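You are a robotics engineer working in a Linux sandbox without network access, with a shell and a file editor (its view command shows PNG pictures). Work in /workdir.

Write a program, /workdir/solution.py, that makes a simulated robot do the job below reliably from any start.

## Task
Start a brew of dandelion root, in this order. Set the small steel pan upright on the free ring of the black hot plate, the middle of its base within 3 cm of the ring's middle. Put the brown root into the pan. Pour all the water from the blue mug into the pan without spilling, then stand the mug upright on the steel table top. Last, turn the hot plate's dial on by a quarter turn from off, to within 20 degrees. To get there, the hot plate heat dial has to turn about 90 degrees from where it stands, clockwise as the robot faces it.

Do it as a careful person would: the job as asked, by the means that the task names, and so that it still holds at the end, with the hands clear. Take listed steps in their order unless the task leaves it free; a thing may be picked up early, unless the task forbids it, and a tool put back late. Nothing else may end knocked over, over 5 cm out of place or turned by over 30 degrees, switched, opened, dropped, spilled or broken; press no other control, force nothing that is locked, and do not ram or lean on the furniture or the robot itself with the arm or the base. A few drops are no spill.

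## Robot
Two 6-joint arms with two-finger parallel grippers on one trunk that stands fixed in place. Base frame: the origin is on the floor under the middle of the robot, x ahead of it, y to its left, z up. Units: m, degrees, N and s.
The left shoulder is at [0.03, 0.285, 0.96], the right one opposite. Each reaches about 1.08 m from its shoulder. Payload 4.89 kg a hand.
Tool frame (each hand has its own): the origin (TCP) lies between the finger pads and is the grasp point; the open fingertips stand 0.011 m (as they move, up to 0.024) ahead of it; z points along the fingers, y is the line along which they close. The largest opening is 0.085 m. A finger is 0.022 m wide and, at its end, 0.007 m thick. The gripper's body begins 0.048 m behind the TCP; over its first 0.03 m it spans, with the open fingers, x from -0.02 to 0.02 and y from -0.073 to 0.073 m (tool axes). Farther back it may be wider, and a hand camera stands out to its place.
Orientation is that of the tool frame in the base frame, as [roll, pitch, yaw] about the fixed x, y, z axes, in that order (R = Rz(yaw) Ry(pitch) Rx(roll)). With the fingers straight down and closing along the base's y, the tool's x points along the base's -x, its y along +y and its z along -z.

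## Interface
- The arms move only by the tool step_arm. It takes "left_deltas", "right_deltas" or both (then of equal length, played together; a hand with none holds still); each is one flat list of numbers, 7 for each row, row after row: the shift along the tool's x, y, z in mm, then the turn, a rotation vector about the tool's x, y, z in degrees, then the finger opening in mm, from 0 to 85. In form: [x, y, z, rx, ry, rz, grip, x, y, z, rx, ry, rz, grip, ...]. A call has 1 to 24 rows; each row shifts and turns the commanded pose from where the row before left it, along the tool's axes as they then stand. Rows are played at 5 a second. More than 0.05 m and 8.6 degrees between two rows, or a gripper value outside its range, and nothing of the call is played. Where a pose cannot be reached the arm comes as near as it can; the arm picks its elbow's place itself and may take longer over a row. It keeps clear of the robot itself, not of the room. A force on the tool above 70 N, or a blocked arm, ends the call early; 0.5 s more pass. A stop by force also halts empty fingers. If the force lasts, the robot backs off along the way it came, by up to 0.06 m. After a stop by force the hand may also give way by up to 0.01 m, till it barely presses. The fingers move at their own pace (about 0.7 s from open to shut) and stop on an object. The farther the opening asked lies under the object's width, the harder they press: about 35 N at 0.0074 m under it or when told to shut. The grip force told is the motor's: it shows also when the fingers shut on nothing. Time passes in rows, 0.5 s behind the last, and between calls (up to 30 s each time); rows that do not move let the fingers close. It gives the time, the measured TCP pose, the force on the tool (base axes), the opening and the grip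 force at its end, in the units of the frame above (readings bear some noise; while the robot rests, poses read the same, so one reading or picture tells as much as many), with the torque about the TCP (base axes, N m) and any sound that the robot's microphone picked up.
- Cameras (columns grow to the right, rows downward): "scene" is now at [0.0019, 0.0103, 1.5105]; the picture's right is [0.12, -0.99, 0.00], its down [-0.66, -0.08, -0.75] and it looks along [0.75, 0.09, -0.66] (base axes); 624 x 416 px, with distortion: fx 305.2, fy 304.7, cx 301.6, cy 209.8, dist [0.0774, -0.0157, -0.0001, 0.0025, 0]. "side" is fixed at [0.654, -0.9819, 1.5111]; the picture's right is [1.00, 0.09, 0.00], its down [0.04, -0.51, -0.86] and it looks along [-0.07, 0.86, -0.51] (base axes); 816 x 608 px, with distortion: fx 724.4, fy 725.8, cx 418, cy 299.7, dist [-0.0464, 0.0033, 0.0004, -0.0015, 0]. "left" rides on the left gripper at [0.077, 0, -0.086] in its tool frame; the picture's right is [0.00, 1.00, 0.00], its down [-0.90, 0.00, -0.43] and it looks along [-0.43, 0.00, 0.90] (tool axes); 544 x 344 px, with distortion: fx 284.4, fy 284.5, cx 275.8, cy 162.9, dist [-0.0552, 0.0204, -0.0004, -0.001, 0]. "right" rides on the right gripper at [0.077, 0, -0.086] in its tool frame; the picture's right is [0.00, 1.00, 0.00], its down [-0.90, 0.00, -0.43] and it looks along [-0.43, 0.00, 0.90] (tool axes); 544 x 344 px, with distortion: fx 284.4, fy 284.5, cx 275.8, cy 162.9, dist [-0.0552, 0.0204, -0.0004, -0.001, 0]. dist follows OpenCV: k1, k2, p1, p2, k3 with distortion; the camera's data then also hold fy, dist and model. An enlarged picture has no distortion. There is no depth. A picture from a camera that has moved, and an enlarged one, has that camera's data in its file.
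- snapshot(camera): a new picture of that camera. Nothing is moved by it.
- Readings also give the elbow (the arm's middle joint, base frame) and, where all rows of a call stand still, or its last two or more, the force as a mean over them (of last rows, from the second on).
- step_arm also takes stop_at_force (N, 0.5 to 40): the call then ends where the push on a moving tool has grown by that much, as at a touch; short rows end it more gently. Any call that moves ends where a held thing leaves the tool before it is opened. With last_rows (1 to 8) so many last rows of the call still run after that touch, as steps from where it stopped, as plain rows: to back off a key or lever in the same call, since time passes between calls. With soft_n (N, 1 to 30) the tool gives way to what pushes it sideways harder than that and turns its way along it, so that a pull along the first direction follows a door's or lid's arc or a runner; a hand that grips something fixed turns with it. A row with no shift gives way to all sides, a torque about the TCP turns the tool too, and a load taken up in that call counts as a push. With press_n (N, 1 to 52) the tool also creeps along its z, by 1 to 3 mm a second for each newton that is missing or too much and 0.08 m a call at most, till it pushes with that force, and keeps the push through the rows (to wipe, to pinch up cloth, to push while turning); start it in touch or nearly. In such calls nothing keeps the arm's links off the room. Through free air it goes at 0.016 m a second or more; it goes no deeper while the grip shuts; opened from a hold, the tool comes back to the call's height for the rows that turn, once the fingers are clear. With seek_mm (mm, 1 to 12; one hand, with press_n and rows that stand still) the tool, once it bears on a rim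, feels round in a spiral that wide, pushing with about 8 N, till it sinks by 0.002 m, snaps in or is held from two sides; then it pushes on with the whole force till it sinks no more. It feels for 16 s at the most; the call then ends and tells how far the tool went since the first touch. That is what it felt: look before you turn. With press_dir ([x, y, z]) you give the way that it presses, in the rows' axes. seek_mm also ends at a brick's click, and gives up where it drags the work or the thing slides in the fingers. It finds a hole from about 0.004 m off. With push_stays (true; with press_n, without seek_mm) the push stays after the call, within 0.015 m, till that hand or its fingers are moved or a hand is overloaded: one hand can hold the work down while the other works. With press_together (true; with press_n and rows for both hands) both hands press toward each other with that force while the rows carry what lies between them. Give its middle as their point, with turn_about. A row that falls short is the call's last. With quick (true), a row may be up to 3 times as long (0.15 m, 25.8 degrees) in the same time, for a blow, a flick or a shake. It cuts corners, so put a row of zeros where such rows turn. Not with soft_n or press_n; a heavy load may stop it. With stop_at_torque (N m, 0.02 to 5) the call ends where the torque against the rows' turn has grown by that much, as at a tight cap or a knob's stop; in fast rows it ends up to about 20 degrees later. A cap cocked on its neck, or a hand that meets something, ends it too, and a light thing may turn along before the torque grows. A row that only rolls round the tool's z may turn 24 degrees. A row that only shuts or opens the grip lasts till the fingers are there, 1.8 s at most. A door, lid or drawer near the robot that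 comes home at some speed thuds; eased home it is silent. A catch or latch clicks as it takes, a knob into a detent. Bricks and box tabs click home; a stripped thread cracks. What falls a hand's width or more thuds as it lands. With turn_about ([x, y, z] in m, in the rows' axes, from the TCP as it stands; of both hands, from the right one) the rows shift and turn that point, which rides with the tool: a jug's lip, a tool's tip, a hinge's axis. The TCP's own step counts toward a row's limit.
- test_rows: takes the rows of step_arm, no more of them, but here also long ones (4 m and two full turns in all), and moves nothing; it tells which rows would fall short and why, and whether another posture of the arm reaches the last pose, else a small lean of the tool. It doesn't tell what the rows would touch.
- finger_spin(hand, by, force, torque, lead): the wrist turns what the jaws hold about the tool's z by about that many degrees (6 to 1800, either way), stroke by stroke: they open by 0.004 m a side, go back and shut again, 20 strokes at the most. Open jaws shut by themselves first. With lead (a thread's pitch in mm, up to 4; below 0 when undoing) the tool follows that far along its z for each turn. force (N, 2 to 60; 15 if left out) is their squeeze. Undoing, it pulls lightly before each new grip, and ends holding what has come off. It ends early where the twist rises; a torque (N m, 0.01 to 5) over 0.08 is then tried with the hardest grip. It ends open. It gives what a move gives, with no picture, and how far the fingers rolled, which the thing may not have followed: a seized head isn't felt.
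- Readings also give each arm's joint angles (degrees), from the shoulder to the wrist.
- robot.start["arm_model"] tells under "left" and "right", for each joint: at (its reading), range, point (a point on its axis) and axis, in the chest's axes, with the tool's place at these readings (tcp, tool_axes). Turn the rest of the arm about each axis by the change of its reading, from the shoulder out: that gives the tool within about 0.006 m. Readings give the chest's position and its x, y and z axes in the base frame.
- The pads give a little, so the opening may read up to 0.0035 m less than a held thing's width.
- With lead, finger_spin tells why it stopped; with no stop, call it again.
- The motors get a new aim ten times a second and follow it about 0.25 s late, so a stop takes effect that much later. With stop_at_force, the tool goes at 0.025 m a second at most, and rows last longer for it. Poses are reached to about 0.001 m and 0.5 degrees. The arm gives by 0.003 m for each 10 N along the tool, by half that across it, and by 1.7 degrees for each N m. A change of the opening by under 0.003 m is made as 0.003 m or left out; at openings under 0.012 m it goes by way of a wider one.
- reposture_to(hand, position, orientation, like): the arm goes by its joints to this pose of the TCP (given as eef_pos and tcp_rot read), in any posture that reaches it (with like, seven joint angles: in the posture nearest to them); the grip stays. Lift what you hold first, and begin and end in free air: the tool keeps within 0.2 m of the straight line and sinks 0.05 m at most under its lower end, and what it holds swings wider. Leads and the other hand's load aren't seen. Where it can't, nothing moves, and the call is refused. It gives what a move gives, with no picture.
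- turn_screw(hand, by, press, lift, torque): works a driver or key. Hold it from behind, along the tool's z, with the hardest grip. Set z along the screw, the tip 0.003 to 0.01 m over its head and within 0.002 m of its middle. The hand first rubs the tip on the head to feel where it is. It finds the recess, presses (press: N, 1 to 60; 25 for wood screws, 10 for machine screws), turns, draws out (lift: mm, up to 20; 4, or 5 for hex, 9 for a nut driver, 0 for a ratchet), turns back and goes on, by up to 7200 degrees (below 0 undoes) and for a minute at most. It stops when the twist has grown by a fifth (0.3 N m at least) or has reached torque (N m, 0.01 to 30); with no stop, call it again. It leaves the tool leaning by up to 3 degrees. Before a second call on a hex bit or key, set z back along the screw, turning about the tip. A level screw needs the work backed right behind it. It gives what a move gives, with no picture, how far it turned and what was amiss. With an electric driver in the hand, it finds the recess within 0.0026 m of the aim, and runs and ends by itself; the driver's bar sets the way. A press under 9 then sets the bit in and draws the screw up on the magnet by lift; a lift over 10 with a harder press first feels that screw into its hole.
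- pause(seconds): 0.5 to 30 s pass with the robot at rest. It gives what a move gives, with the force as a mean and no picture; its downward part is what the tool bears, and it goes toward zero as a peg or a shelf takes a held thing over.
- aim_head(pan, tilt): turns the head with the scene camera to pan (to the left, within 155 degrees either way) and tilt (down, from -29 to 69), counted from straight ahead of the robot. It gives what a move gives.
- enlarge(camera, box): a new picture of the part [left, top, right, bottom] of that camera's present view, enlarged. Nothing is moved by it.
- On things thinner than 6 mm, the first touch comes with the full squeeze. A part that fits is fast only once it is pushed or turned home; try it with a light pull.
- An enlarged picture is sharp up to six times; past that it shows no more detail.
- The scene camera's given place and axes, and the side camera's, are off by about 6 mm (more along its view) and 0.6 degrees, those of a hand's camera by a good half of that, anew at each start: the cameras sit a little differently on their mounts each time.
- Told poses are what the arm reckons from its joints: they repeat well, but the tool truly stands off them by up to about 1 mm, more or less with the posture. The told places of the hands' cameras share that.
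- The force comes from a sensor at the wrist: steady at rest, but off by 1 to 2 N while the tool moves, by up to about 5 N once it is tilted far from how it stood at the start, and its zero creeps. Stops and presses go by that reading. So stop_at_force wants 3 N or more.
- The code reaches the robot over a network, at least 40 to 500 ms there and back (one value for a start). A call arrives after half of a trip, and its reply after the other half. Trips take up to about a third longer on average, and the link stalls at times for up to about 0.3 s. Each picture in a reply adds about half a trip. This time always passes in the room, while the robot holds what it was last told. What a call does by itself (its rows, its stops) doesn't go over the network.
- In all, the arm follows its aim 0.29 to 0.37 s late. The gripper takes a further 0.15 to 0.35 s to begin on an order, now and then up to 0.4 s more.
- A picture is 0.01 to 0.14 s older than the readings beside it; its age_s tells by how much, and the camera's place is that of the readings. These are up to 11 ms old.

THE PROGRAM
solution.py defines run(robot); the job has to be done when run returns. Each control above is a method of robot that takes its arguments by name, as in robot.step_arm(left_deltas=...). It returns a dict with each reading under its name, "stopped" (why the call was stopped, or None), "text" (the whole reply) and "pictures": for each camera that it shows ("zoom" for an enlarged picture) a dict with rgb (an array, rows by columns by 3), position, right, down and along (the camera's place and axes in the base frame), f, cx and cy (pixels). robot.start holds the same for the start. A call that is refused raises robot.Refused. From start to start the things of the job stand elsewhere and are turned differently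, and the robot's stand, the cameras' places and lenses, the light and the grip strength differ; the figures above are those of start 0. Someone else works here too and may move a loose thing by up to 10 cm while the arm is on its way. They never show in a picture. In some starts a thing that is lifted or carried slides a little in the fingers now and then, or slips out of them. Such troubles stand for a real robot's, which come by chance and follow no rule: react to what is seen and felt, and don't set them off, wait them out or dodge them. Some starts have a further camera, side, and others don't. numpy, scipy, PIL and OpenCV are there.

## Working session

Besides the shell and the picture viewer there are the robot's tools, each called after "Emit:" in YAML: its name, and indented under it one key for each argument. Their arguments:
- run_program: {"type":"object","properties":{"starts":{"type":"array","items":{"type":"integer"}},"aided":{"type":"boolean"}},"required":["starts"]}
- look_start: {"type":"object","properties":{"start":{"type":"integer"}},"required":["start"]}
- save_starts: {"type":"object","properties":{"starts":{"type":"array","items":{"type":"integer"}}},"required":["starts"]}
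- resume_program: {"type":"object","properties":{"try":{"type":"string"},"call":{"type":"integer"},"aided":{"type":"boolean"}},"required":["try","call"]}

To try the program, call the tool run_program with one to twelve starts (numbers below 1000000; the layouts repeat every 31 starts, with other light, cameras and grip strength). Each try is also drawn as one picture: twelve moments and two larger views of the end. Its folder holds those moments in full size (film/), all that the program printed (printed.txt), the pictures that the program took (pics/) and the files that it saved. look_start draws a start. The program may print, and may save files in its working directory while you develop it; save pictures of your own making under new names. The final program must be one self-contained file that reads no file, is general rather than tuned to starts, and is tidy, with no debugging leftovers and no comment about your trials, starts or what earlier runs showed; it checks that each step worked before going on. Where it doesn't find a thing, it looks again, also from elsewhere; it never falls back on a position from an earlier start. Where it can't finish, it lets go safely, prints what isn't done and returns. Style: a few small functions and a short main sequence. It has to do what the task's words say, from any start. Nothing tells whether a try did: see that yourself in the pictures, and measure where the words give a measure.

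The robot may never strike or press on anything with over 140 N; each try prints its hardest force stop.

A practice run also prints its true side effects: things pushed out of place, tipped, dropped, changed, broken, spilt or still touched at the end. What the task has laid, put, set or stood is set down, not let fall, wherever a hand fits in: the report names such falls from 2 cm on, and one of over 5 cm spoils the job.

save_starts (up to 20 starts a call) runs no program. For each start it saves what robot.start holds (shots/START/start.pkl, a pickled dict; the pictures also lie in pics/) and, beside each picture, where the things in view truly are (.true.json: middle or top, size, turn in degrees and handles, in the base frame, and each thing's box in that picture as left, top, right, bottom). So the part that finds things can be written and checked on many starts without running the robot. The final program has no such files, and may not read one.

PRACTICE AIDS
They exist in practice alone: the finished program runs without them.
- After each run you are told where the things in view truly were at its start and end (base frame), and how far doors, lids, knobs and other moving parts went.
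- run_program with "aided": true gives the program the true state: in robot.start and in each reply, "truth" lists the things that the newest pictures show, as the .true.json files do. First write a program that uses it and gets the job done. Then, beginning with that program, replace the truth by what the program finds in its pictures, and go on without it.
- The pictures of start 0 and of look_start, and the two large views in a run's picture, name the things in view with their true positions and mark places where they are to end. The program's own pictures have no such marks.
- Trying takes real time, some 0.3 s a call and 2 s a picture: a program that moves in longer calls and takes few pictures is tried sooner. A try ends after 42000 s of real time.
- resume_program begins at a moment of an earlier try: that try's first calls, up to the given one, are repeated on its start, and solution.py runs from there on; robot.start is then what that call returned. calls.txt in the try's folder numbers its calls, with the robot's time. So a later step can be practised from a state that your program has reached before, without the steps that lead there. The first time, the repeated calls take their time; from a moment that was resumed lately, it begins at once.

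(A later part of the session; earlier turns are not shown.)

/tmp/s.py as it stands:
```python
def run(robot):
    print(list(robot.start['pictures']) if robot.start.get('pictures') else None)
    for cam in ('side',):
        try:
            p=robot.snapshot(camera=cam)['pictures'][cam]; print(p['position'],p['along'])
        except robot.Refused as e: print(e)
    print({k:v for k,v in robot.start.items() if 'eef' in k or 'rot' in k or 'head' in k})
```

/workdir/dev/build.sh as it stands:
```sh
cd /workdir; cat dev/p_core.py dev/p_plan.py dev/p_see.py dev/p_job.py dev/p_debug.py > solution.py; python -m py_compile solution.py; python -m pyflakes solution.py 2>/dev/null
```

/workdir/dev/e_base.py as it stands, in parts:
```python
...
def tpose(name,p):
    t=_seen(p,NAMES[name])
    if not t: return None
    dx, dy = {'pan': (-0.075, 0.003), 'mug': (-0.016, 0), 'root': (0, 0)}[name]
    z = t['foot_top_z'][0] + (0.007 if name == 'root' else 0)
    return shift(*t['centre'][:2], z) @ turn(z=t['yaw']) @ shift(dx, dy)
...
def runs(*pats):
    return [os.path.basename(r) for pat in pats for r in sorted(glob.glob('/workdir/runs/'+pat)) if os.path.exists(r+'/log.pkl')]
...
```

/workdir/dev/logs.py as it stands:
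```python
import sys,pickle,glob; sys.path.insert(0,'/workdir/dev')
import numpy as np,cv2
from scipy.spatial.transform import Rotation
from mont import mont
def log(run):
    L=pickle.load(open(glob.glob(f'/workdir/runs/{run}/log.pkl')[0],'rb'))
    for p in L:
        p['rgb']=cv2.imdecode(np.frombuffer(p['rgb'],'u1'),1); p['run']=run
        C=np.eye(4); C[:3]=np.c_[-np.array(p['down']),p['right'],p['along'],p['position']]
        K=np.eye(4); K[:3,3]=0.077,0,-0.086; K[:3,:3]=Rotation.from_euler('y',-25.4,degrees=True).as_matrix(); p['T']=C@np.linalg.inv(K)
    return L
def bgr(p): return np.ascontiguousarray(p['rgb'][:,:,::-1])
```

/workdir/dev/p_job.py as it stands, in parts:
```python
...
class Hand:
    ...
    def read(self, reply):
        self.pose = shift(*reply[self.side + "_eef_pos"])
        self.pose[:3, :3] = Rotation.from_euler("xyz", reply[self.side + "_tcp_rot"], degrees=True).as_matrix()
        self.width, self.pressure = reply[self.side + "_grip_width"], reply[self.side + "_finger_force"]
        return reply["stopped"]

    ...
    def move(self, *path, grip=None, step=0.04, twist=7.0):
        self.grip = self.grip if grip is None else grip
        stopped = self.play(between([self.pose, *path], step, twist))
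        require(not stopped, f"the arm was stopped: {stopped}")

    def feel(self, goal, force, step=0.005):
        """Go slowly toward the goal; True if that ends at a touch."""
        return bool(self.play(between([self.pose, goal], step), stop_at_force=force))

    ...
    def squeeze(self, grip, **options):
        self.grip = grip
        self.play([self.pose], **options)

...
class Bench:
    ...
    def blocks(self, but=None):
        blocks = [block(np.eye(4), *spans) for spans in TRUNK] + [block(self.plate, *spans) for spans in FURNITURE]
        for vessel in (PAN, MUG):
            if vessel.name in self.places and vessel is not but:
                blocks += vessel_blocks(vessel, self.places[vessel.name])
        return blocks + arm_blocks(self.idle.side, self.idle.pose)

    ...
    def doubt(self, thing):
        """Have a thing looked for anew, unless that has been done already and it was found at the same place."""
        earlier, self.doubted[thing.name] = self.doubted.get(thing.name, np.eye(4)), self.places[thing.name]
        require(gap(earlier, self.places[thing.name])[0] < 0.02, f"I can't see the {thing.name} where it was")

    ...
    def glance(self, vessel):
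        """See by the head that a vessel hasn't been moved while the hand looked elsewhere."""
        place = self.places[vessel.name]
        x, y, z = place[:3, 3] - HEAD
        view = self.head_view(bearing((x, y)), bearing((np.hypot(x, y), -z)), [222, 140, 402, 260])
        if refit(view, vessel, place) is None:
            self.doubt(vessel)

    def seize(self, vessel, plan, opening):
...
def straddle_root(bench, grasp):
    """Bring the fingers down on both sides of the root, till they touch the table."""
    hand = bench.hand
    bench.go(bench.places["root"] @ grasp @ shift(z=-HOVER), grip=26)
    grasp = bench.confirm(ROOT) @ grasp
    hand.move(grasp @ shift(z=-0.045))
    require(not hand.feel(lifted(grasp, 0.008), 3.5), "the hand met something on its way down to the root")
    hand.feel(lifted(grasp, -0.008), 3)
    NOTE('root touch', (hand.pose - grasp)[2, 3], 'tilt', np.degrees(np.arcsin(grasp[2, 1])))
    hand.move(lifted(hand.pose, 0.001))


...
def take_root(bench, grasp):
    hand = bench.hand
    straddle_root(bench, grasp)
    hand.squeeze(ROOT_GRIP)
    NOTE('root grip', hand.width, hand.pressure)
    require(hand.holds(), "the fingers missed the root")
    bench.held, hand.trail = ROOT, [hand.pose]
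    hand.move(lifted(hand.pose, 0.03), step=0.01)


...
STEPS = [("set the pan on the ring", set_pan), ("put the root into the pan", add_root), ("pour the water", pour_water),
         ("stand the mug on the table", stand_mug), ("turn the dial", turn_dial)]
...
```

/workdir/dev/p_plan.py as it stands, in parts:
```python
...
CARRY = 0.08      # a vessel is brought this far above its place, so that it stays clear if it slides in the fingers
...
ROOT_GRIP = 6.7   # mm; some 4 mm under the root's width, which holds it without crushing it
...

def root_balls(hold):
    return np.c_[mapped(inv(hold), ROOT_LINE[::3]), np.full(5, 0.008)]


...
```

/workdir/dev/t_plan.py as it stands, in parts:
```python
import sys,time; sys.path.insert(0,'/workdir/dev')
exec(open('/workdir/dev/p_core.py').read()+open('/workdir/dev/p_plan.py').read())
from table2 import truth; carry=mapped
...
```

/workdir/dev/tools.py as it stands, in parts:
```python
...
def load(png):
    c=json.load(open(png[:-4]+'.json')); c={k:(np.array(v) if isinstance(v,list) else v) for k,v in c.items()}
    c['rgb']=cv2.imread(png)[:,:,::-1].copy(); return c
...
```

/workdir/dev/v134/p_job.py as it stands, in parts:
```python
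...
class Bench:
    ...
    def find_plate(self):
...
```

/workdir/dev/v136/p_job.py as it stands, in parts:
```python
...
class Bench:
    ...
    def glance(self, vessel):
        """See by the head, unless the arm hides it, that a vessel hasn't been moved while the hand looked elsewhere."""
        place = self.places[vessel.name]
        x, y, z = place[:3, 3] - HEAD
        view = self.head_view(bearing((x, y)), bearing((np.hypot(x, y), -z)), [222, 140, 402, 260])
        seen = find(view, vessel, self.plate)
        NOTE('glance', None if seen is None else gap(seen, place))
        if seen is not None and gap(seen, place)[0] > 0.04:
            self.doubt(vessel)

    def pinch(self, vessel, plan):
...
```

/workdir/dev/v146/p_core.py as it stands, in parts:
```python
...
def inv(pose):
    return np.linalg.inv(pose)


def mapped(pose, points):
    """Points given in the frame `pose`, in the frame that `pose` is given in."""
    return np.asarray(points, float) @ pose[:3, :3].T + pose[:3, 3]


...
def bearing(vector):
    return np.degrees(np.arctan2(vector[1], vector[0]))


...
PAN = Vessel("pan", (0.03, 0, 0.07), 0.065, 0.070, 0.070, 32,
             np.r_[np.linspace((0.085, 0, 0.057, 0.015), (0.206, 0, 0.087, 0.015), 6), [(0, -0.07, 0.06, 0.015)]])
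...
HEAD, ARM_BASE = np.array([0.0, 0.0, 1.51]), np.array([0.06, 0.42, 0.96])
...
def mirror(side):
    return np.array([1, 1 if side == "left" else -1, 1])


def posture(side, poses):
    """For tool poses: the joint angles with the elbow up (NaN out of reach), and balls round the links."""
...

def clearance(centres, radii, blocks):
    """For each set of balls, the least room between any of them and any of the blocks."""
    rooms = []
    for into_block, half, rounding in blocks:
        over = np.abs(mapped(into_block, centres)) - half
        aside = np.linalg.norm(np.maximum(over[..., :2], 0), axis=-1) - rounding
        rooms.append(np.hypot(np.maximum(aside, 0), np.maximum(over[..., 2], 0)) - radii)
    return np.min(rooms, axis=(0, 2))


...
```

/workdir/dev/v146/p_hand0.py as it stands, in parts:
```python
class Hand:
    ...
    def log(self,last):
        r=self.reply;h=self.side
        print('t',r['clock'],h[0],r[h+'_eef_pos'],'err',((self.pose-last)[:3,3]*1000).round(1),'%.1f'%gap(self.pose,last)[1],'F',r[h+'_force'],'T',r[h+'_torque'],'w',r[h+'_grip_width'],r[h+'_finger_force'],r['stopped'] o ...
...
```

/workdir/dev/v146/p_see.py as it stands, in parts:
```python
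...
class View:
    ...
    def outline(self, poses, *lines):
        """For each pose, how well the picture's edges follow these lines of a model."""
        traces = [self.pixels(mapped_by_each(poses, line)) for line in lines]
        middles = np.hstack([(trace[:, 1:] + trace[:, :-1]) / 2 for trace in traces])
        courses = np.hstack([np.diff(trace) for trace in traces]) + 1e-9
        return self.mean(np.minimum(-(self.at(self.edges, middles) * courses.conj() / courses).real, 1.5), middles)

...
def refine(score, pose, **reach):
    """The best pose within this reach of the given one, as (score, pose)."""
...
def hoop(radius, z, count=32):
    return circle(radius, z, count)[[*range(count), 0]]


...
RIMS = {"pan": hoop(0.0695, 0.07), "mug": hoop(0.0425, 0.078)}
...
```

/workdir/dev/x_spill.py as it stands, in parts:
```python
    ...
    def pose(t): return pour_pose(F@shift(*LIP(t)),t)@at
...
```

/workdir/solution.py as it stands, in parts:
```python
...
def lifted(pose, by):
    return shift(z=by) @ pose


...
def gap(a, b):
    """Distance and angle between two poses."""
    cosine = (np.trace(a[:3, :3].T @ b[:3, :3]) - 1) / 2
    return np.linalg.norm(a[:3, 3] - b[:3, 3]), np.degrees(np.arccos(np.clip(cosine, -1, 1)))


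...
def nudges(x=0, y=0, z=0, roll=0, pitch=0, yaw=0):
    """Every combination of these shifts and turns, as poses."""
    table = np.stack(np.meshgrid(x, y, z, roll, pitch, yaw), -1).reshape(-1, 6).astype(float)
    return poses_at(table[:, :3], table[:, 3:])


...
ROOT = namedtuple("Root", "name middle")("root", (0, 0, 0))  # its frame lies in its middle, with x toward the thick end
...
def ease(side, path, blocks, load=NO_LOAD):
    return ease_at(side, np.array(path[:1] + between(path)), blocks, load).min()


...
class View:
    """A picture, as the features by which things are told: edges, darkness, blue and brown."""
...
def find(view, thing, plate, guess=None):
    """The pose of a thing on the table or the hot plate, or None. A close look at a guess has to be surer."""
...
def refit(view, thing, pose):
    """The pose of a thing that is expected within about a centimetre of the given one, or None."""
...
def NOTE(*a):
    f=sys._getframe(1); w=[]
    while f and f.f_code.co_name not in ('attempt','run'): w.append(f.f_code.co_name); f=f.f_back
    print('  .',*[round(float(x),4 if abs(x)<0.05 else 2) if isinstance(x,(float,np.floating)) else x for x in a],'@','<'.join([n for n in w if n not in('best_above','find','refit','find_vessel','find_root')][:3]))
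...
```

```bash
cd /workdir; for d in runs/148_*; do echo $d; sed -n '/root grip/,$p' $d/debug.txt | grep -v "^  \. fit\|^  \. pan\|^  \. mug [0-9]" | cut -c1-130; done
```

```text
runs/148_start118
  . root grip 0.0105 22.2 @ take_root<add_root
      truth dandelion root (0.562, -0.184, 0.938, -59, 1) at play<move<take_root<add_root
      truth dandelion root (0.747, -0.178, 1.1, 49, 15) at play<move<go<lay_root<add_root
      truth dandelion root (0.847, -0.153, 1.097, 87, 32) at play<move<go<lay_root<add_root
      truth milk pan (0.812, -0.082, 1.014, 96, 0) at play<move<lay_root<add_root
      truth dandelion root (0.848, -0.153, 1.044, 85, 31) at play<move<lay_root<add_root
      truth dandelion root (0.848, -0.152, 1.015, 86, 31) at play<feel<lay_root<add_root
  . laid [0.0005 0.0009 0.0023] 0.0105 22.0 @ lay_root<add_root
  . depth 0.0125 @ lay_root<add_root
      truth dandelion root (0.841, -0.149, 1.005, 95, 107) at play<squeeze<lay_root<add_root
The brew is started.
calls 52 clock 108.2
runs/148_start242
  . root grip 0.0112 12.0 @ take_root<add_root
      truth dandelion root (0.565, -0.188, 0.949, -58, 28) at play<move<take_root<add_root
      truth dandelion root (0.841, -0.132, 1.114, -51, 2) at play<move<go<lay_root<add_root
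      truth dandelion root (0.841, -0.132, 1.058, -51, 2) at play<move<lay_root<add_root
      truth dandelion root (0.841, -0.133, 1.044, -51, 1) at play<feel<lay_root<add_root
  . laid [0.0001 0.0003 0.0174] 0.0112 12.4 @ lay_root<add_root
  . depth -0.0026 @ lay_root<add_root
the root has turned in the fingers and would lie across the rim. I'll try again.
      truth dandelion root (0.677, -0.189, 1.152, -51, 2) at play<retrace<let_go
      truth dandelion root (0.546, -0.197, 1.015, -58, 33) at play<retrace<let_go
      truth dandelion root (0.567, -0.188, 0.95, -59, 31) at play<retrace<let_go
      truth dandelion root (0.565, -0.184, 0.908, -59, 0) at play<feel<retrace<let_go
  = pan 0.005 0.006 0.965 -122 err -3 2 -1
  = mug -0.223 0.470 0.900 -46 err -3 3 -1
  = root -0.249 -0.036 0.907 -58 err -2 3 1
  . root touch -0.0017 tilt 0.0 @ straddle_root<take_root<add_root
  . root grip 0.0112 12.6 @ take_root<add_root
      truth dandelion root (0.567, -0.188, 0.948, -58, 30) at play<move<take_root<add_root
      truth dandelion root (0.843, -0.138, 1.115, -51, 8) at play<move<go<lay_root<add_root
      truth dandelion root (0.842, -0.138, 1.061, -51, 8) at play<move<lay_root<add_root
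      truth dandelion root (0.843, -0.138, 1.049, -52, 5) at play<feel<lay_root<add_root
  . laid [-0.      0.0005  0.0203] 0.0112 13.0 @ lay_root<add_root
  . depth -0.0055 @ lay_root<add_root
the root has turned in the fingers and would lie across the rim. I'll try again.
      truth dandelion root (0.651, -0.197, 1.155, -53, 12) at play<retrace<let_go
      truth dandelion root (0.557, -0.195, 0.99, -57, 38) at play<retrace<let_go
      truth dandelion root (0.569, -0.19, 0.951, -59, 37) at play<retrace<let_go
      truth dandelion root (0.567, -0.184, 0.908, -58, 1) at play<feel<retrace<let_go
  = pan 0.005 0.006 0.965 -122 err -3 3 -1
  = mug -0.223 0.468 0.900 -44 err -1 1 1
  = root -0.245 -0.039 0.907 -58 err 2 3 -0
  . root touch -0.0016 tilt 0.0 @ straddle_root<take_root<add_root
  . root grip 0.0112 12.3 @ take_root<add_root
      truth dandelion root (0.569, -0.191, 0.952, -56, 36) at play<move<take_root<add_root
      truth dandelion root (0.842, -0.137, 1.122, -51, 17) at play<move<go<lay_root<add_root
      truth dandelion root (0.842, -0.138, 1.064, -51, 17) at play<move<lay_root<add_root
      truth dandelion root (0.841, -0.137, 1.059, -51, 15) at play<feel<lay_root<add_root
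  . laid [-0.0008  0.0003  0.0259] 0.0112 12.2 @ lay_root<add_root
  . depth -0.011 @ lay_root<add_root
the root has turned in the fingers and would lie across the rim. I'll try again.
      truth dandelion root (0.612, -0.203, 1.16, -54, 29) at play<retrace<let_go
      truth dandelion root (0.574, -0.196, 0.955, -58, 46) at play<retrace<let_go
      truth dandelion root (0.574, -0.195, 0.953, -59, 44) at play<feel<retrace<let_go
      truth dandelion root (0.566, -0.177, 0.908, -60, 0) at play<squeeze<let_go
  = pan 0.005 0.006 0.965 -122 err -2 3 -1
  = mug -0.222 0.467 0.900 -44 err -0 1 1
  = root -0.247 -0.030 0.907 -59 err 0 3 1
  . root touch -0.0017 tilt 0.0 @ straddle_root<take_root<add_root
  . root grip 0.0112 12.0 @ take_root<add_root
      truth dandelion root (0.567, -0.182, 0.95, -58, 31) at play<move<take_root<add_root
      truth dandelion root (0.842, -0.136, 1.116, -51, 10) at play<move<go<lay_root<add_root
      truth dandelion root (0.841, -0.137, 1.062, -51, 10) at play<move<lay_root<add_root
      truth dandelion root (0.841, -0.137, 1.051, -51, 7) at play<feel<lay_root<add_root
  . laid [-0.0003 -0.0002  0.0207] 0.0112 12.1 @ lay_root<add_root
  . depth -0.0059 @ lay_root<add_root
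the root has turned in the fingers and would lie across the rim. I'll try again.
      truth dandelion root (0.65, -0.195, 1.155, -53, 14) at play<retrace<let_go
      truth dandelion root (0.555, -0.189, 0.992, -58, 40) at play<retrace<let_go
      truth dandelion root (0.569, -0.183, 0.953, -60, 38) at play<retrace<let_go
      truth dandelion root (0.566, -0.178, 0.909, -59, 2) at play<feel<retrace<let_go
  = pan 0.005 0.006 0.965 -122 err -2 3 -1
  = mug -0.223 0.467 0.900 -44 err -1 1 1
  = root -0.246 -0.031 0.907 -58 err 1 3 1
  . root touch -0.0016 tilt 0.0 @ straddle_root<take_root<add_root
  . root grip 0.0112 11.9 @ take_root<add_root
      truth dandelion root (0.568, -0.183, 0.951, -57, 33) at play<move<take_root<add_root
      truth dandelion root (0.841, -0.135, 1.119, -51, 11) at play<move<go<lay_root<add_root
      truth dandelion root (0.842, -0.135, 1.117, -51, 11) at view<confirm<lay_root<add_root
      truth dandelion root (0.843, -0.139, 1.061, -51, 11) at play<move<lay_root<add_root
      truth dandelion root (0.843, -0.138, 1.05, -51, 5) at play<feel<lay_root<add_root
  . laid [0.0001 0.0001 0.0217] 0.0112 11.8 @ lay_root<add_root
  . depth -0.0069 @ lay_root<add_root
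the root has turned in the fingers and would lie across the rim.
      truth dandelion root (0.639, -0.198, 1.156, -54, 15) at play<retrace<let_go
      truth dandelion root (0.562, -0.19, 0.975, -58, 37) at play<retrace<let_go
      truth dandelion root (0.573, -0.186, 0.949, -62, 34) at play<retrace<let_go
      truth dandelion root (0.572, -0.184, 0.941, -61, 27) at play<feel<retrace<let_go
      truth dandelion root (0.566, -0.176, 0.908, -59, 0) at play<squeeze<let_go
Stopping, as that went wrong too often.
Not done: put the root into the pan.
calls 179 clock 415.8
```

```bash
cd /workdir; python - <<'EOF'
p='dev/p_job.py'; s=open(p).read()
def rep(a,b):
    global s
    assert s.count(a)==1,a
    s=s.replace(a,b)
rep('''    hand = bench.hand
    straddle_root(bench, grasp)
    hand.squeeze(ROOT_GRIP)
''','''    hand = bench.hand
    straddle_root(bench, grasp)
    hand.squeeze(ROOT_GRIP)
''')
rep('''    bench.held, hand.trail = ROOT, [hand.pose]
    hand.move(lifted(hand.pose, 0.03), step=0.01)
''','''    clear = plan_lift(hand.side, hand.pose, grasp, bench.blocks())
    NOTE('clear', (clear - hand.pose)[:3, 3].round(3))
    bench.held, hand.trail = ROOT, [clear]
    hand.move(lifted(clear, 0.003), lifted(clear, 0.03), step=0.008)
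''')
open(p,'w').write(s)
p='dev/p_plan.py'; s=open(p).read()
rep('''def root_balls(hold):''','''def plan_lift(side, start, hold, blocks):
    """The nearest pose from which the hand can raise the root without catching an end of it under something."""
    def liking(pose):
        return min(ease(side, [lifted(pose, 0.025)], blocks, root_balls(hold)), 0.35) - 6 * gap(start, pose)[0]

    steps = np.linspace(-0.018, 0.018, 7)
    return max(nudges(x=steps, y=steps) @ start, key=liking)


def root_balls(hold):''')
open(p,'w').write(s)
EOF
sh dev/build.sh; cat >> solution.py <<'EOF'

del STEPS[2:]
EOF
cat dev/t_root.py | head -40; cat dev/t_plan.py | head -30
```

```text
from t_plan import *
for s in (range(31) if len(sys.argv)<2 else map(int,sys.argv[1:])):
    T,pan,mug,root=layout(s); B=[block(T,*f) for f in FURNITURE]+[block(np.eye(4),*f) for f in TRUNK]
    side='left' if T[1,3]>0 else 'right'
    o={'left':'right','right':'left'}[side]; B+=arm_blocks(o,parked(o))
    p=plan_carry(side,PAN,pan,ring_places(T),B+vessel_blocks(MUG,mug)); on=p.path[-1]@inv(p.hold)
    m0=plan_pour(side,mug,on,None,B); M0=m0.path[-1]@inv(m0.hold)
    A=B+vessel_blocks(MUG,mug)+vessel_blocks(PAN,on); t0=time.time()
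    if not root_grasps(side,root,A):
        g,dr=plan_draw(side,root,T,A); x0=(inv(T)@root)[0,3]; print('DRAW',desc(T,root@g)[6:],end=' '); root=blend(root,dr,[0.9])[0]; print(round(g[0,3],3),end=' '); print('%.3f>%.3f'%(x0,(inv(T)@root)[0,3]),end=' ')
    r=plan_root(side,root,on,M0,B+vessel_blocks(MUG,mug)); l=inv(T)@root; lm=inv(T)@mug
    print(s,('%.2f room %.2f%s at %.0f clear %.0f'%(r.score,ease(side,r.path,B+[block(on @ shift(*spot), (0, 0), (0, 0), (0, PAN.height), 0.006) for spot in circle(0.068, count=24)]),desc(T,root@r.grasp)[6:],1000*(r.hold@shift(z=0.024))[0,3],1000*stream_room(M0,r.path[-1]@inv(r.hold))) if r else 'NONE').replace(' tl  0','').replace(' tl -0',''),'%.0fs'%(time.time()-t0),flush=True)
import sys,time; sys.path.insert(0,'/workdir/dev')
exec(open('/workdir/dev/p_core.py').read()+open('/workdir/dev/p_plan.py').read())
from table2 import truth; carry=mapped
def heading(p): return bearing(p[:3,0])
def layout(s):
    th=truth(s); dl=th['hot plate heat dial']; yaw=round(np.degrees(np.arctan2(-dl['axis'][1],-dl['axis'][0])))
    T=shift(*dl['centre'][:2])@turn(z=yaw)@shift(0.196,0.08)
    f=lambda t,dx,dy=0,z=0.9:shift(*t['centre'][:2],z)@turn(z=t['yaw'])@shift(dx,dy)
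    return T,f(th['milk pan'],-0.075,0.003),f(th['enamel mug'],-0.016),f(th['dandelion root'],0,0,0.907)
def desc(T,P):
    P=inv(T)@P; y=P[:3,1]; az=np.degrees(np.arctan2(-y[0],y[1])); z=(turn(z=-az)@P)[:3,2]
    return 'az%4.0f ln%3.0f tl%3.0f'%(az,np.degrees(np.arctan2(z[0],-z[2])),np.degrees(np.arcsin(y[2])))
if __name__=='__main__':
  for s in (range(31) if len(sys.argv)<2 else map(int,sys.argv[1:])):
    t0=time.time()
    T,pan,mug,root=layout(s); B=[block(T,*f) for f in FURNITURE]+[block(np.eye(4),*f) for f in TRUNK]
    side='left' if T[1,3]>0 else 'right'
    o={'left':'right','right':'left'}[side]; B+=arm_blocks(o,parked(o))
    p=plan_carry(side,PAN,pan,ring_places(T),B+vessel_blocks(MUG,mug)); line='%2d pan '%s
    if not p: print(line.replace(' tl  0','').replace(' tl -0',''),'NONE'); continue
    on=p.path[-1]@inv(p.hold); line+='%.2f at%4.0f%s ->%4.0f'%(p.score,np.degrees(np.arctan2(p.grasp[1,3],p.grasp[0,3])),desc(T,pan@p.grasp)[6:12],heading(inv(T)@on))
    m0=plan_pour(side,mug,on,None,B); M0=m0.path[-1]@inv(m0.hold); line='%2d pre %.2f az%4.0f'%(s,m0.score,bearing(M0[:3,2]))
    r=plan_root(side,root,on,M0,B+vessel_blocks(MUG,mug)); laid=r.path[-1]@inv(r.hold) if r else on
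    line+=' | root '+('%.2f%s at %.0f'%(r.score,desc(T,root@r.grasp)[6:],1000*(r.hold@shift(z=0.024))[0,3]) if r else 'NONE')
    m=plan_pour(side,mug,on,inv(on)@laid,B)
    if m:
        M=m.path[-1]@inv(m.hold); lip=carry(M,circle(.043,.08,360)); lip=lip[lip[:,2].argmin()]; F=shift(*lip)@turn(z=bearing(M[:3,2])); R=inv(F)@laid; B_=carry(R,ROOT_LINE)
        line+=' off %.0f az %.0f clear %.0f'%((inv(laid)@on)[1,3]*1000,bearing(M[:3,2]),1000*stream_room(M,laid))
    line+=' | mug '+('%.2f'%(m.score) if m else 'NONE')
    if not m or m.score<0.3:
```

Emit:
run_program:
  starts: [242]
  aided: true

```text
start 242: the program ran to its end; ended at 114 s after 52 calls; force stops 0; side effects: none; picture: runs/149_start242/film.png
truly, at the start (base frame, m): milk pan middle [0.651, 0.136, 0.949], turned 180.0 degrees; hot plate top [0.815, -0.15, 0.965], turned -90.0 degrees; dandelion root middle [0.564, -0.183, 0.908], turned -60.0 degrees; pan top [0.726, 0.133, 0.905], turned 180.0 degrees; enamel mug middle [0.607, 0.309, 0.94], turned -45.0 degrees; cooking table top top [0.824, 0.2, 0.9], turned -90.0 degrees; hot plate heat dial middle [0.619, -0.23, 0.937], turned to 210.0 degrees (shut 210.0, open 0.0); mini oven temperature dial middle [0.683, 0.318, 1.092], turned to -0.0 degrees (shut 0.0, open 270.0); mini oven timer dial middle [0.683, 0.318, 0.994], turned to -0.0 degrees (shut 0.0, open 270.0); hot plate middle [0.795, -0.15, 0.932], turned -90.0 degrees
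truly, at the end (base frame, m): milk pan middle [0.823, -0.074, 1.014], turned 89.0 degrees; hot plate top [0.815, -0.15, 0.965], turned -90.0 degrees; dandelion root middle [0.842, -0.142, 1.005], turned 90.0 degrees; pan top [0.818, -0.149, 0.97], turned 89.0 degrees; enamel mug middle [0.607, 0.309, 0.94], turned -45.0 degrees; cooking table top top [0.824, 0.2, 0.9], turned -90.0 degrees; hot plate heat dial middle [0.619, -0.23, 0.937], turned to 210.0 degrees (shut 210.0, open 0.0)
truly, parts that move: hot plate heat dial turns from 210 (shut) to 0 (open) degrees: 210 at the start, 210 to 210 on the way, 210 at the end; mini oven temperature dial turns from 0 (shut) to 270 (open) degrees: -0 at the start, -0 to -0 on the way, -0 at the end; mini oven timer dial turns from 0 (shut) to 270 (open) degrees: -0 at the start, -0 to -0 on the way, -0 at the end; mini oven door turns from 0 (shut) to 88 (open) degrees: -0 at the start, -0 to -0 on the way, -0 at the end; kettle lid turns from 0 (shut) to 82 (open) degrees: -0 at the start, -0 to -0 on the way, -0 at the end
```

```bash
cd /workdir; for d in runs/149_*; do echo $d; sed -n '/root grip/,$p' $d/debug.txt | grep -v "^  \. fit\|^  \. pan\|^  \. mug [0-9]" | cut -c1-130; done; echo; grep -v "^  \. fit\|^  \. pan\|^  \. mug [0-9]" runs/148_start242/debug.txt | sed -n 1,24p | cut -c1-150
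```

```text
runs/149_start242
  . root grip 0.0112 12.2 @ take_root<add_root
  . clear [-0.012  0.     0.   ] @ take_root<add_root
      truth dandelion root (0.552, -0.182, 0.938, -59, 0) at play<move<take_root<add_root
      truth dandelion root (0.755, -0.171, 1.099, 50, 16) at play<move<go<lay_root<add_root
      truth dandelion root (0.848, -0.145, 1.097, 81, 32) at play<move<go<lay_root<add_root
      truth dandelion root (0.848, -0.145, 1.042, 81, 32) at play<move<lay_root<add_root
      truth dandelion root (0.848, -0.145, 1.015, 81, 32) at play<feel<lay_root<add_root
  . laid [-0.0002 -0.0004  0.0029] 0.0112 12.2 @ lay_root<add_root
  . depth 0.0119 @ lay_root<add_root
      truth dandelion root (0.843, -0.142, 1.007, 87, 87) at play<squeeze<lay_root<add_root
      truth dandelion root (0.842, -0.142, 1.005, 90, 102) at play<move<lay_root<add_root
The brew is started.
calls 52 clock 113.6

  = pan -0.090 0.281 0.900 -180 err -1 -2 0
      truth milk pan (0.654, 0.137, 0.949, 179, 0) at play<squeeze<seize<pick_up<move_vessel<set_pan
  . pinched 0.0088 23.8 @ seize<pick_up<move_vessel
      truth milk pan (0.655, 0.139, 0.973, 179, 2) at play<move<pick_up<move_vessel<set_pan
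      truth milk pan (0.651, 0.124, 0.946, 173, 34) at play<move<go<carry<stand<move_vessel<set_pan
   STOP 18 play<move<go<carry<stand<move_vessel<set_pan stopped in row 5 (right hand): the held thing left the tool; the commanded pose is now the mea
the arm was stopped: stopped in row 5 (right hand): the held thing left the tool; the commanded pose is now the measured one. I'll try again.
      truth milk pan (0.65, 0.14, 0.949, -180, 0) at play<retrace<let_go
  = pan -0.090 0.286 0.900 -178 err -3 -1 1
  . pinched 0.0052 24.4 @ seize<pick_up<move_vessel
      truth milk pan (0.656, 0.136, 0.949, -178, 0) at play<move<pick_up<move_vessel<set_pan
      truth milk pan (0.784, -0.213, 1.043, -126, 25) at play<move<go<carry<stand<move_vessel<set_pan
      truth milk pan (0.777, -0.204, 1.014, -122, 0) at play<feel<stand<move_vessel<set_pan
  . stood at [0.0002 0.0007 0.0381] 0.0036 @ stand<move_vessel<set_pan
  = pan 0.004 0.005 0.965 -122 err -2 2 -1
  = pan 0.006 0.008 0.965 -122 err -5 2 -1
  = mug -0.224 0.467 0.900 -44 err -2 1 1
  = root -0.248 -0.038 0.907 -59 err 2 3 1
  . root touch -0.0018 tilt 0.0 @ straddle_root<take_root<add_root
  . root grip 0.0112 12.0 @ take_root<add_root
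      truth dandelion root (0.565, -0.188, 0.949, -58, 28) at play<move<take_root<add_root
      truth dandelion root (0.841, -0.132, 1.114, -51, 2) at play<move<go<lay_root<add_root
      truth dandelion root (0.841, -0.132, 1.058, -51, 2) at play<move<lay_root<add_root
      truth dandelion root (0.841, -0.133, 1.044, -51, 1) at play<feel<lay_root<add_root
```

```bash
cd /workdir/dev; cat > e_pinch.py <<'EOF'
from e_base import *
import re
rows=[]
for r in runs('1[0-4]*'):
    if int(r[:3])<112: continue
    try: L=log(r); T=open('/workdir/runs/%s/debug.txt'%r).read().split('\n')
    except Exception: continue
    pics=[p for p in L if 'confirm' in p['where'] and 'move_vessel' in p['where'] and 'set_pan' in p['where'] and 'pull' not in p['where'] and 'truth' in p and 'turn_dial' not in p['where']]
    idx=[i for i,l in enumerate(T) if 'pinched' in l and 'move_vessel' in l]
    for p,i in zip(pics,idx):
        P=tpose('pan',p)
        if P is None: continue
        g=inv(P)@p['T']; az=bearing(g[:2,3]); 
        tilts=[];stop=''
        for l in T[i+1:i+12]:
            m=re.search(r'milk pan \((.*?)\) at',l)
            if m: tilts.append(int(m.group(1).split(',')[-1]))
            if 'left the tool' in l: stop='LEFT'
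            if 'stood' in l or 'again' in l: break
        w,f=map(float,T[i].split()[2:4])
        rows.append((abs(np.sin(np.radians(az))),r[:3]+'/'+r[9:],az,np.degrees(np.arccos(-g[2,2])),w,f,max(tilts or [0]),stop))
rows.sort()
for x in rows:
    if x[6]>5 or x[0]>0.75: print('%.2f %s az%4.0f lean%3.0f w%.4f f%3.0f tilt%3d %s'%x)
print(len(rows),np.histogram([x[0] for x in rows],[0,.2,.4,.6,.75,.9,1.01])[0])
EOF
python e_pinch.py
```

```text
0.29 148/242 az 163 lean 22 w0.0088 f 24 tilt 34 LEFT
0.65 112/117 az -41 lean 10 w0.0073 f 21 tilt  8 
0.76 121/140 az -50 lean 33 w0.0099 f 38 tilt  7 
0.76 134/155 az 130 lean 33 w0.0099 f 24 tilt  2 
0.80 129/124 az 127 lean 33 w0.0089 f 36 tilt  2 
0.80 121/124 az 127 lean 33 w0.0089 f 37 tilt  1 
0.81 121/153 az 126 lean 10 w0.0056 f 18 tilt  3 
0.81 145/200 az  54 lean 10 w0.0053 f 35 tilt  3 
0.82 137/215 az 124 lean 10 w0.0052 f 38 tilt  4 
0.84 121/122 az 123 lean 10 w0.0052 f 31 tilt  3 
0.84 112/119 az -57 lean 33 w0.0092 f 26 tilt  2 
0.84 148/242 az  58 lean 10 w0.0052 f 24 tilt 25 
0.85 121/130 az  58 lean 10 w0.0053 f 27 tilt  3 
0.90 112/105 az 116 lean 42 w0.0104 f 43 tilt  3 
0.91 121/105 az 115 lean 42 w0.0104 f 44 tilt  3 
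0.95 121/129 az 108 lean 42 w0.0099 f 21 tilt  1 
0.95 134/163 az 108 lean 42 w0.0095 f 31 tilt  1 
0.96 134/160 az 107 lean 42 w0.0097 f 38 tilt  1 
0.97 134/105 az 104 lean 42 w0.0097 f 44 tilt  1 
0.97 112/114 az 104 lean 42 w0.0095 f 31 tilt  1 
0.99 145/201 az  81 lean 33 w0.0089 f 36 tilt  2 
1.00 134/110 az  95 lean 50 w0.0104 f 41 tilt  4 
1.00 121/110 az  94 lean 50 w0.0104 f 41 tilt  4 
1.00 129/103 az  94 lean 50 w0.0112 f 21 tilt  4 
1.00 129/110 az  94 lean 50 w0.0104 f 40 tilt  4 
1.00 134/158 az  94 lean 33 w0.0103 f 35 tilt  3 
1.00 112/103 az  93 lean 50 w0.0129 f 20 tilt  4 
1.00 112/110 az  93 lean 50 w0.0104 f 41 tilt  6 
1.00 134/157 az  93 lean 50 w0.0111 f 34 tilt  4 
1.00 134/162 az  87 lean 22 w0.0101 f 40 tilt  3 
1.00 129/134 az  93 lean 50 w0.0105 f 34 tilt  4 
1.00 112/115 az  93 lean 42 w0.0105 f 43 tilt  3 
1.00 121/134 az  93 lean 50 w0.0105 f 34 tilt  4 
1.00 121/133 az  92 lean 42 w0.0105 f 40 tilt  3 
1.00 134/154 az  92 lean 22 w0.0081 f 40 tilt  6 
1.00 140/226 az  89 lean 42 w0.0104 f 26 tilt  2 
1.00 134/156 az -91 lean 33 w0.0087 f 22 tilt  2 
1.00 112/112 az  90 lean 33 w0.0099 f 29 tilt 13 
56 [ 0  7  2 11 12 24]
```

```bash
cd /workdir; sed -n 18,40p runs/148_start242/calls.txt | tr '\n' ';'; python - <<'EOF'
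import sys; sys.path.insert(0,'/workdir/dev')
from logs import *
print([(p['call'],p['where'][5:22]) for p in log('148_start242')[:9]])
EOF
cat dev/p_core.py dev/p_plan.py dev/p_see.py dev/p_job.py > solution.py; cat >> solution.py <<'EOF'

def NOTE(*a): pass
def run(robot):
    hand = Hand(robot, "right"); hand.grip = 0; goal = lifted(hand.pose, -CARRY)
    def tell(what):
        t = [t for t in robot.snapshot(camera="right")["truth"] if t["name"] == "milk pan"]
        print(what, (hand.pose - goal)[:3, 3].round(3), hand.width, t and (t[0]["centre"], t[0]["tilt"], t[0]["foot_top_z"]))
    tell("start")
    tell(hand.feel(lifted(goal, -0.015), 4.5))
    tell(hand.feel(goal, 12))
    hand.squeeze(32); tell("open")
    hand.move(lifted(hand.pose, 0.06), step=0.015); tell("up")
EOF
```

```text
18 40.1 s step_arm;19 42.0 s step_arm;20 43.2 s step_arm;21 45.3 s step_arm;22 47.1 s step_arm;23 48.9 s step_arm;24 49.1 s snapshot;25 54.6 s step_arm;26 54.8 s snapshot;27 55.9 s step_arm;28 58.6 s step_arm;29 60.1 s step_arm;30 62.0 s step_arm;31 67.6 s step_arm;32 70.4 s step_arm;33 71.8 s step_arm;34 73.5 s step_arm;35 75.4 s step_arm;36 75.5 s snapshot;37 77.0 s step_arm;38 77.1 s snapshot;39 78.5 s step_arm;40 78.6 s snapshot;[(4, 'view<sweep<locate'), (7, 'views<locate_plat'), (9, 'views<guesses<set'), (11, 'views<locate<_loc'), (13, 'confirm<seize<pic'), (24, 'views<locate<_loc'), (26, 'confirm<seize<pic'), (36, 'views<locate<_loc'), (38, 'views<locate<_loc')]
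```

Emit:
resume_program:
  try: "148_start242"
  call: 31
  aided: true

```text
start 242: the program ran to its end; ended at 76 s after 9 calls; force stops 0; side effects: none; picture: runs/150_start242/film.png
truly, at the start (base frame, m): milk pan middle [0.651, 0.136, 0.949], turned 180.0 degrees; hot plate top [0.815, -0.15, 0.965], turned -90.0 degrees; dandelion root middle [0.564, -0.183, 0.908], turned -60.0 degrees; pan top [0.726, 0.133, 0.905], turned 180.0 degrees; enamel mug middle [0.607, 0.309, 0.94], turned -45.0 degrees; cooking table top top [0.824, 0.2, 0.9], turned -90.0 degrees; hot plate heat dial middle [0.619, -0.23, 0.937], turned to 210.0 degrees (shut 210.0, open 0.0); mini oven temperature dial middle [0.683, 0.318, 1.092], turned to -0.0 degrees (shut 0.0, open 270.0); mini oven timer dial middle [0.683, 0.318, 0.994], turned to -0.0 degrees (shut 0.0, open 270.0); hot plate middle [0.795, -0.15, 0.932], turned -90.0 degrees
truly, at the end (base frame, m): milk pan middle [0.775, -0.205, 1.014], turned -122.0 degrees; hot plate top [0.815, -0.15, 0.965], turned -90.0 degrees; dandelion root middle [0.564, -0.183, 0.908], turned -60.0 degrees; pan top [0.818, -0.143, 0.97], turned -122.0 degrees; enamel mug middle [0.607, 0.309, 0.94], turned -45.0 degrees; cooking table top top [0.824, 0.2, 0.9], turned -90.0 degrees; hot plate heat dial middle [0.619, -0.23, 0.937], turned to 210.0 degrees (shut 210.0, open 0.0); hot plate middle [0.795, -0.15, 0.932], turned -90.0 degrees; hot plate cord middle [1.081, -0.086, 0.952]; hot plate plug middle [1.138, -0.07, 1.12], turned -90.0 degrees; kettle lid middle [0.831, -0.655, 1.125], turned to -0.0 degrees (shut 0.0, open 82.0)
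truly, parts that move: hot plate heat dial turns from 210 (shut) to 0 (open) degrees: 210 at the start, 210 to 210 on the way, 210 at the end; mini oven temperature dial turns from 0 (shut) to 270 (open) degrees: -0 at the start, -0 to -0 on the way, -0 at the end; mini oven timer dial turns from 0 (shut) to 270 (open) degrees: -0 at the start, -0 to -0 on the way, -0 at the end; mini oven door turns from 0 (shut) to 88 (open) degrees: -0 at the start, -0 to -0 on the way, -0 at the end; kettle lid turns from 0 (shut) to 82 (open) degrees: -0 at the start, -0 to -0 on the way, -0 at the end
start [0.   0.   0.08] 0.0028 ([0.784, -0.213, 1.044], 25, [0.951, 1.136])
True [-0.001  0.     0.039] 0.0036 ([0.775, -0.205, 1.014], 0, [0.965, 1.063])
True [-0.001  0.     0.039] 0.0032 ([0.775, -0.205, 1.014], 0, [0.965, 1.063])
open [-0.001  0.     0.039] 0.032 ([0.775, -0.205, 1.014], 0, [0.965, 1.063])
up [-0.001  0.     0.099] 0.032 ([0.775, -0.205, 1.014], 0, [0.965, 1.063])
```

```bash
cd /workdir; python - <<'EOF'
import cv2,glob,os,numpy as np
rows=[]
for s in (240,244,246,247,248):
    d='/workdir/runs/146_start%d'%s
    P=sorted(p for p in glob.glob(d+'/pics/*.png') if not os.path.basename(p).startswith('000'))
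    print(s,' '.join(os.path.basename(p)[:3]+('z' if 'zoom' in p else '') for p in P))
    z=[p for p in P if 'zoom' in p][1:-2]
    for p in z:
        im=cv2.resize(cv2.imread(p),(300,200)); cv2.putText(im,'%d %s'%(s,os.path.basename(p)[:3]),(4,16),0,0.6,(0,255,255),2); rows.append(im)
rows+=[rows[0]*0]*(-len(rows)%4)
cv2.imwrite('/tmp/m.png',np.vstack([np.hstack(rows[i:i+4]) for i in range(0,len(rows),4)]))
EOF
```

```text
240 005z 009 011 014 018 031 034 036 039 042 044 047 058 066 068 071 073 084z 093 096 098 108z 109 118 124 131 133 135z 151z
244 005z 009 011 014 016 021 024 037 040 042 045 048 050 053 063 071 073 076 079 089z 098 100 103 112z 113 122 127 133 136 138z 154z
246 005z 007 010 013 016 018 021 034 037 039 042 044 047 049 052 064 067 077 084 086 089 092 094 096 099 101 103 106 115z 124 126 129 138z 139 147 153 160 162 164z 180z
247 005z 009 011 014 017 022 026 041 043 045 048 051 053 057 067 075 077 082 086 096z 097 105 108 111 121z 122 130 135 142 144 147z 162z
248 005z 009 012 014 018 023 026 041 046 048 062 064 066 069 071 074 077 087 094 097 099 102 111z 112 121 127 134 136 138z 154z
```

View /tmp/m.png

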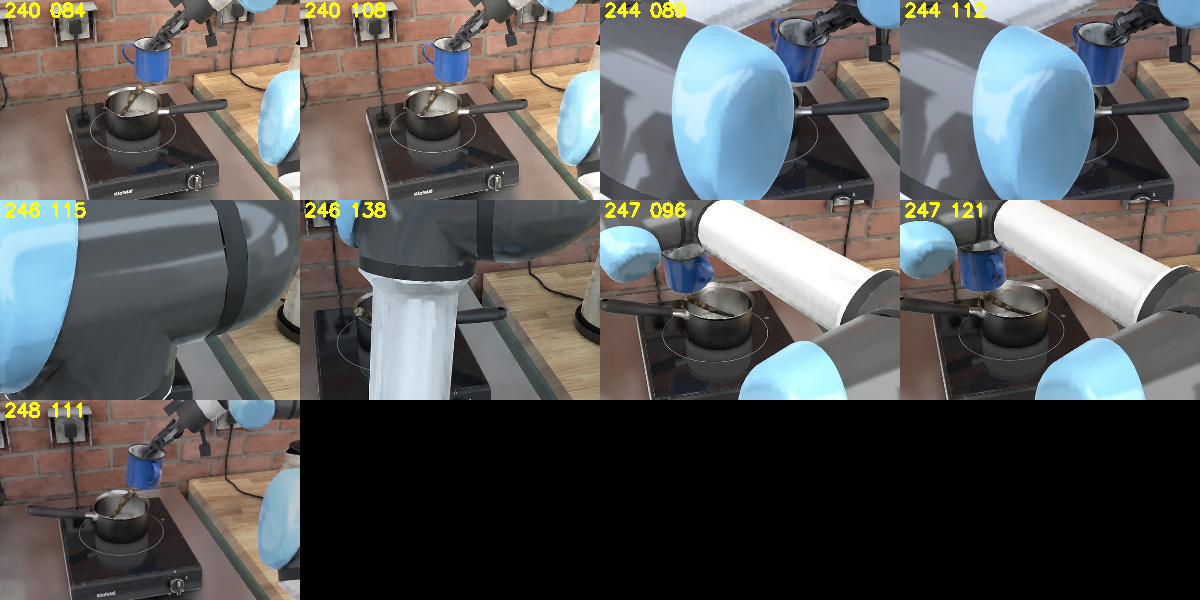

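```bash
cd /workdir; python - <<'EOF'
p='dev/p_job.py'; s=open(p).read()
def rep(a,b):
    global s
    assert s.count(a)==1,a
    s=s.replace(a,b)
rep('''        """See by the head that a vessel hasn't been moved while the hand looked elsewhere."""
''','''        """See by the head, unless the arm hides it, that a vessel hasn't been moved while the hand looked elsewhere."""
''')
rep('''        if refit(view, vessel, place) is None:
            self.doubt(vessel)
''','''        seen = find(view, vessel, self.plate)
        there = seen is not None and gap(seen, place)[0] < 0.035 or refit(view, vessel, place) is not None
        if not there and not arm_hides(self.hand.side, self.hand.pose, mapped(place, vessel.middle)):
            self.doubt(vessel)
''')
open(p,'w').write(s)
p='dev/p_core.py'; s=open(p).read()
rep('''def clearance(centres''','''def arm_hides(side, pose, spot):
    """Whether an arm stands between the head and a spot."""
    _, (links,), radii = posture(side, pose[None])
    sight = (spot - HEAD) / np.linalg.norm(spot - HEAD)
    return np.any(np.linalg.norm(np.cross(links - HEAD, sight), axis=1) < np.add(radii, 0.015))


def clearance(centres''')
open(p,'w').write(s)
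EOF
sh dev/final.sh; cat > dev/e_glance3.py <<'EOF'
import sys,glob,os,json,cv2,numpy as np
sys.path.insert(0,'/workdir'); sys.path.insert(0,'/workdir/dev')
import solution as S
from tools import load
def tool(c):
    C=np.eye(4); C[:3]=np.c_[-c['down'],c['right'],c['along'],c['position']]; return C@S.inv(S.CAMERA)
for d in sorted(glob.glob('/workdir/runs/13[56]_*')+glob.glob('/workdir/runs/146_*')):
    P=sorted(p for p in glob.glob(d+'/pics/*.png') if not os.path.basename(p).startswith('000'))
    z=[i for i,p in enumerate(P) if 'zoom' in p]
    last=max(i for i,p in enumerate(P) if 'zoom' not in p)
    g=max(i for i in z if i<last)
    if g==0: continue
    plate=None
    for p in P[1:6]:
        if 'zoom' in p: continue
        plate=S.find_plate(S.View(load(p),0.085))
        if plate is not None: break
    for p in P[g-1::-1]:
        if 'zoom' in p: continue
        pan=S.find(S.View(load(p),0.085),S.PAN,plate)
        if pan is not None and pan[2,3]>0.95: break
    v=S.View(load(P[g])); a=S.find(v,S.PAN,plate); r=S.refit(v,S.PAN,pan)
    f=lambda q: None if q is None else round(float(S.gap(q,pan)[0]),3)
    h=S.arm_hides('left' if 'left' in P[g+1] else 'right',tool(load(P[g+1])),S.mapped(pan,S.PAN.middle))
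    if h or r is None: print(d[-8:],f(a),f(r),'hidden' if h else '',flush=True)
EOF
python dev/e_glance3.py
```

```text
0
1249 solution.py
start200 None 0.019 hidden
start213 None None 
start215 None 0.004 hidden
start231 None 0.005 hidden
start240 None None 
start244 None None 
start246 None None 
```

```bash
cd /workdir; cat >> dev/e_glance3.py <<'EOF'
    if r is None or d[-3:] in ('200','215','231','202','247'):
        side='left' if 'left' in P[g+1] else 'right'; _,(links,),radii=S.posture(side,tool(load(P[g+1]))[None]); spot=S.mapped(pan,S.PAN.middle)
        sight=(spot-S.HEAD)/np.linalg.norm(spot-S.HEAD); mid=(links[1]+S.ARM_BASE*S.mirror(side))/2
        print('   ',(np.linalg.norm(np.cross(np.r_[links,[mid]]-S.HEAD,sight),axis=1)-np.r_[radii,.06]).round(3), 'eye',v.eye.round(3))
        lines=[S.RIMS['pan'],S.hoop(0.06,0.005,24)]; sc=lambda p:v.outline(p,*lines)
        ar=S.nudges(x=np.arange(-0.1,0.1,0.003),y=np.arange(-0.1,0.1,0.003)); s=sc(pan@ar); k=s.argmax()
        print('    best %.2f at'%s[k],((pan@ar)[k]-pan)[:2,3].round(3),'fit %.2f'%S.refine(sc,pan,x=0.012,y=0.012,z=0.008)[0])
        pl=S.find_plate(v); print('    plate',None if pl is None else (pl-plate)[:2,3].round(3))
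EOF
python dev/e_glance3.py
```

```text
start200 None 0.019 hidden
    [ 0.019 -0.007  0.118  0.118  0.112  0.105  0.103  0.095  0.141] eye [-0.036 -0.081  1.526]
    best 0.49 at [-0.015  0.026] fit 0.53
    plate None
    [0.112 0.045 0.134 0.098 0.059 0.036 0.048 0.076 0.281] eye [ 0.006 -0.021  1.526]
    best 0.62 at [ 0.01  -0.004] fit 0.65
    plate None
start213 None None 
    [0.138 0.027 0.145 0.124 0.104 0.097 0.108 0.126 0.217] eye [-0.005  0.049  1.524]
    best 0.17 at [-0.019 -0.016] fit 0.22
    plate None
start215 None 0.004 hidden
    [ 0.031 -0.025  0.085  0.098  0.106  0.113  0.124  0.128  0.133] eye [-0.036 -0.081  1.526]
    best 0.40 at [-0.008 -0.001] fit 0.45
    plate None
start231 None 0.005 hidden
    [ 0.009 -0.005  0.08   0.094  0.103  0.111  0.123  0.127  0.139] eye [-0.036 -0.081  1.526]
    best 0.37 at [0.    0.004] fit 0.44
    plate None
start240 None None 
    [0.257 0.157 0.296 0.31  0.321 0.332 0.349 0.36  0.308] eye [ 0.006 -0.026  1.527]
    best 0.52 at [-0.023 -0.02 ] fit 0.45
    plate None
start244 None None 
    [0.143 0.023 0.14  0.121 0.103 0.097 0.112 0.131 0.215] eye [-0.006  0.049  1.524]
    best 0.21 at [ 0.004 -0.007] fit 0.23
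    plate None
start246 None None 
    [0.288 0.065 0.147 0.198 0.24  0.279 0.318 0.348 0.075] eye [-0.036 -0.081  1.526]
    best 0.16 at [0.075 0.057] fit 0.18
    plate None
    [0.083 0.061 0.159 0.127 0.091 0.064 0.061 0.073 0.294] eye [ 0.006 -0.023  1.526]
    best 0.57 at [-0.008  0.017] fit 0.65
    plate None
```

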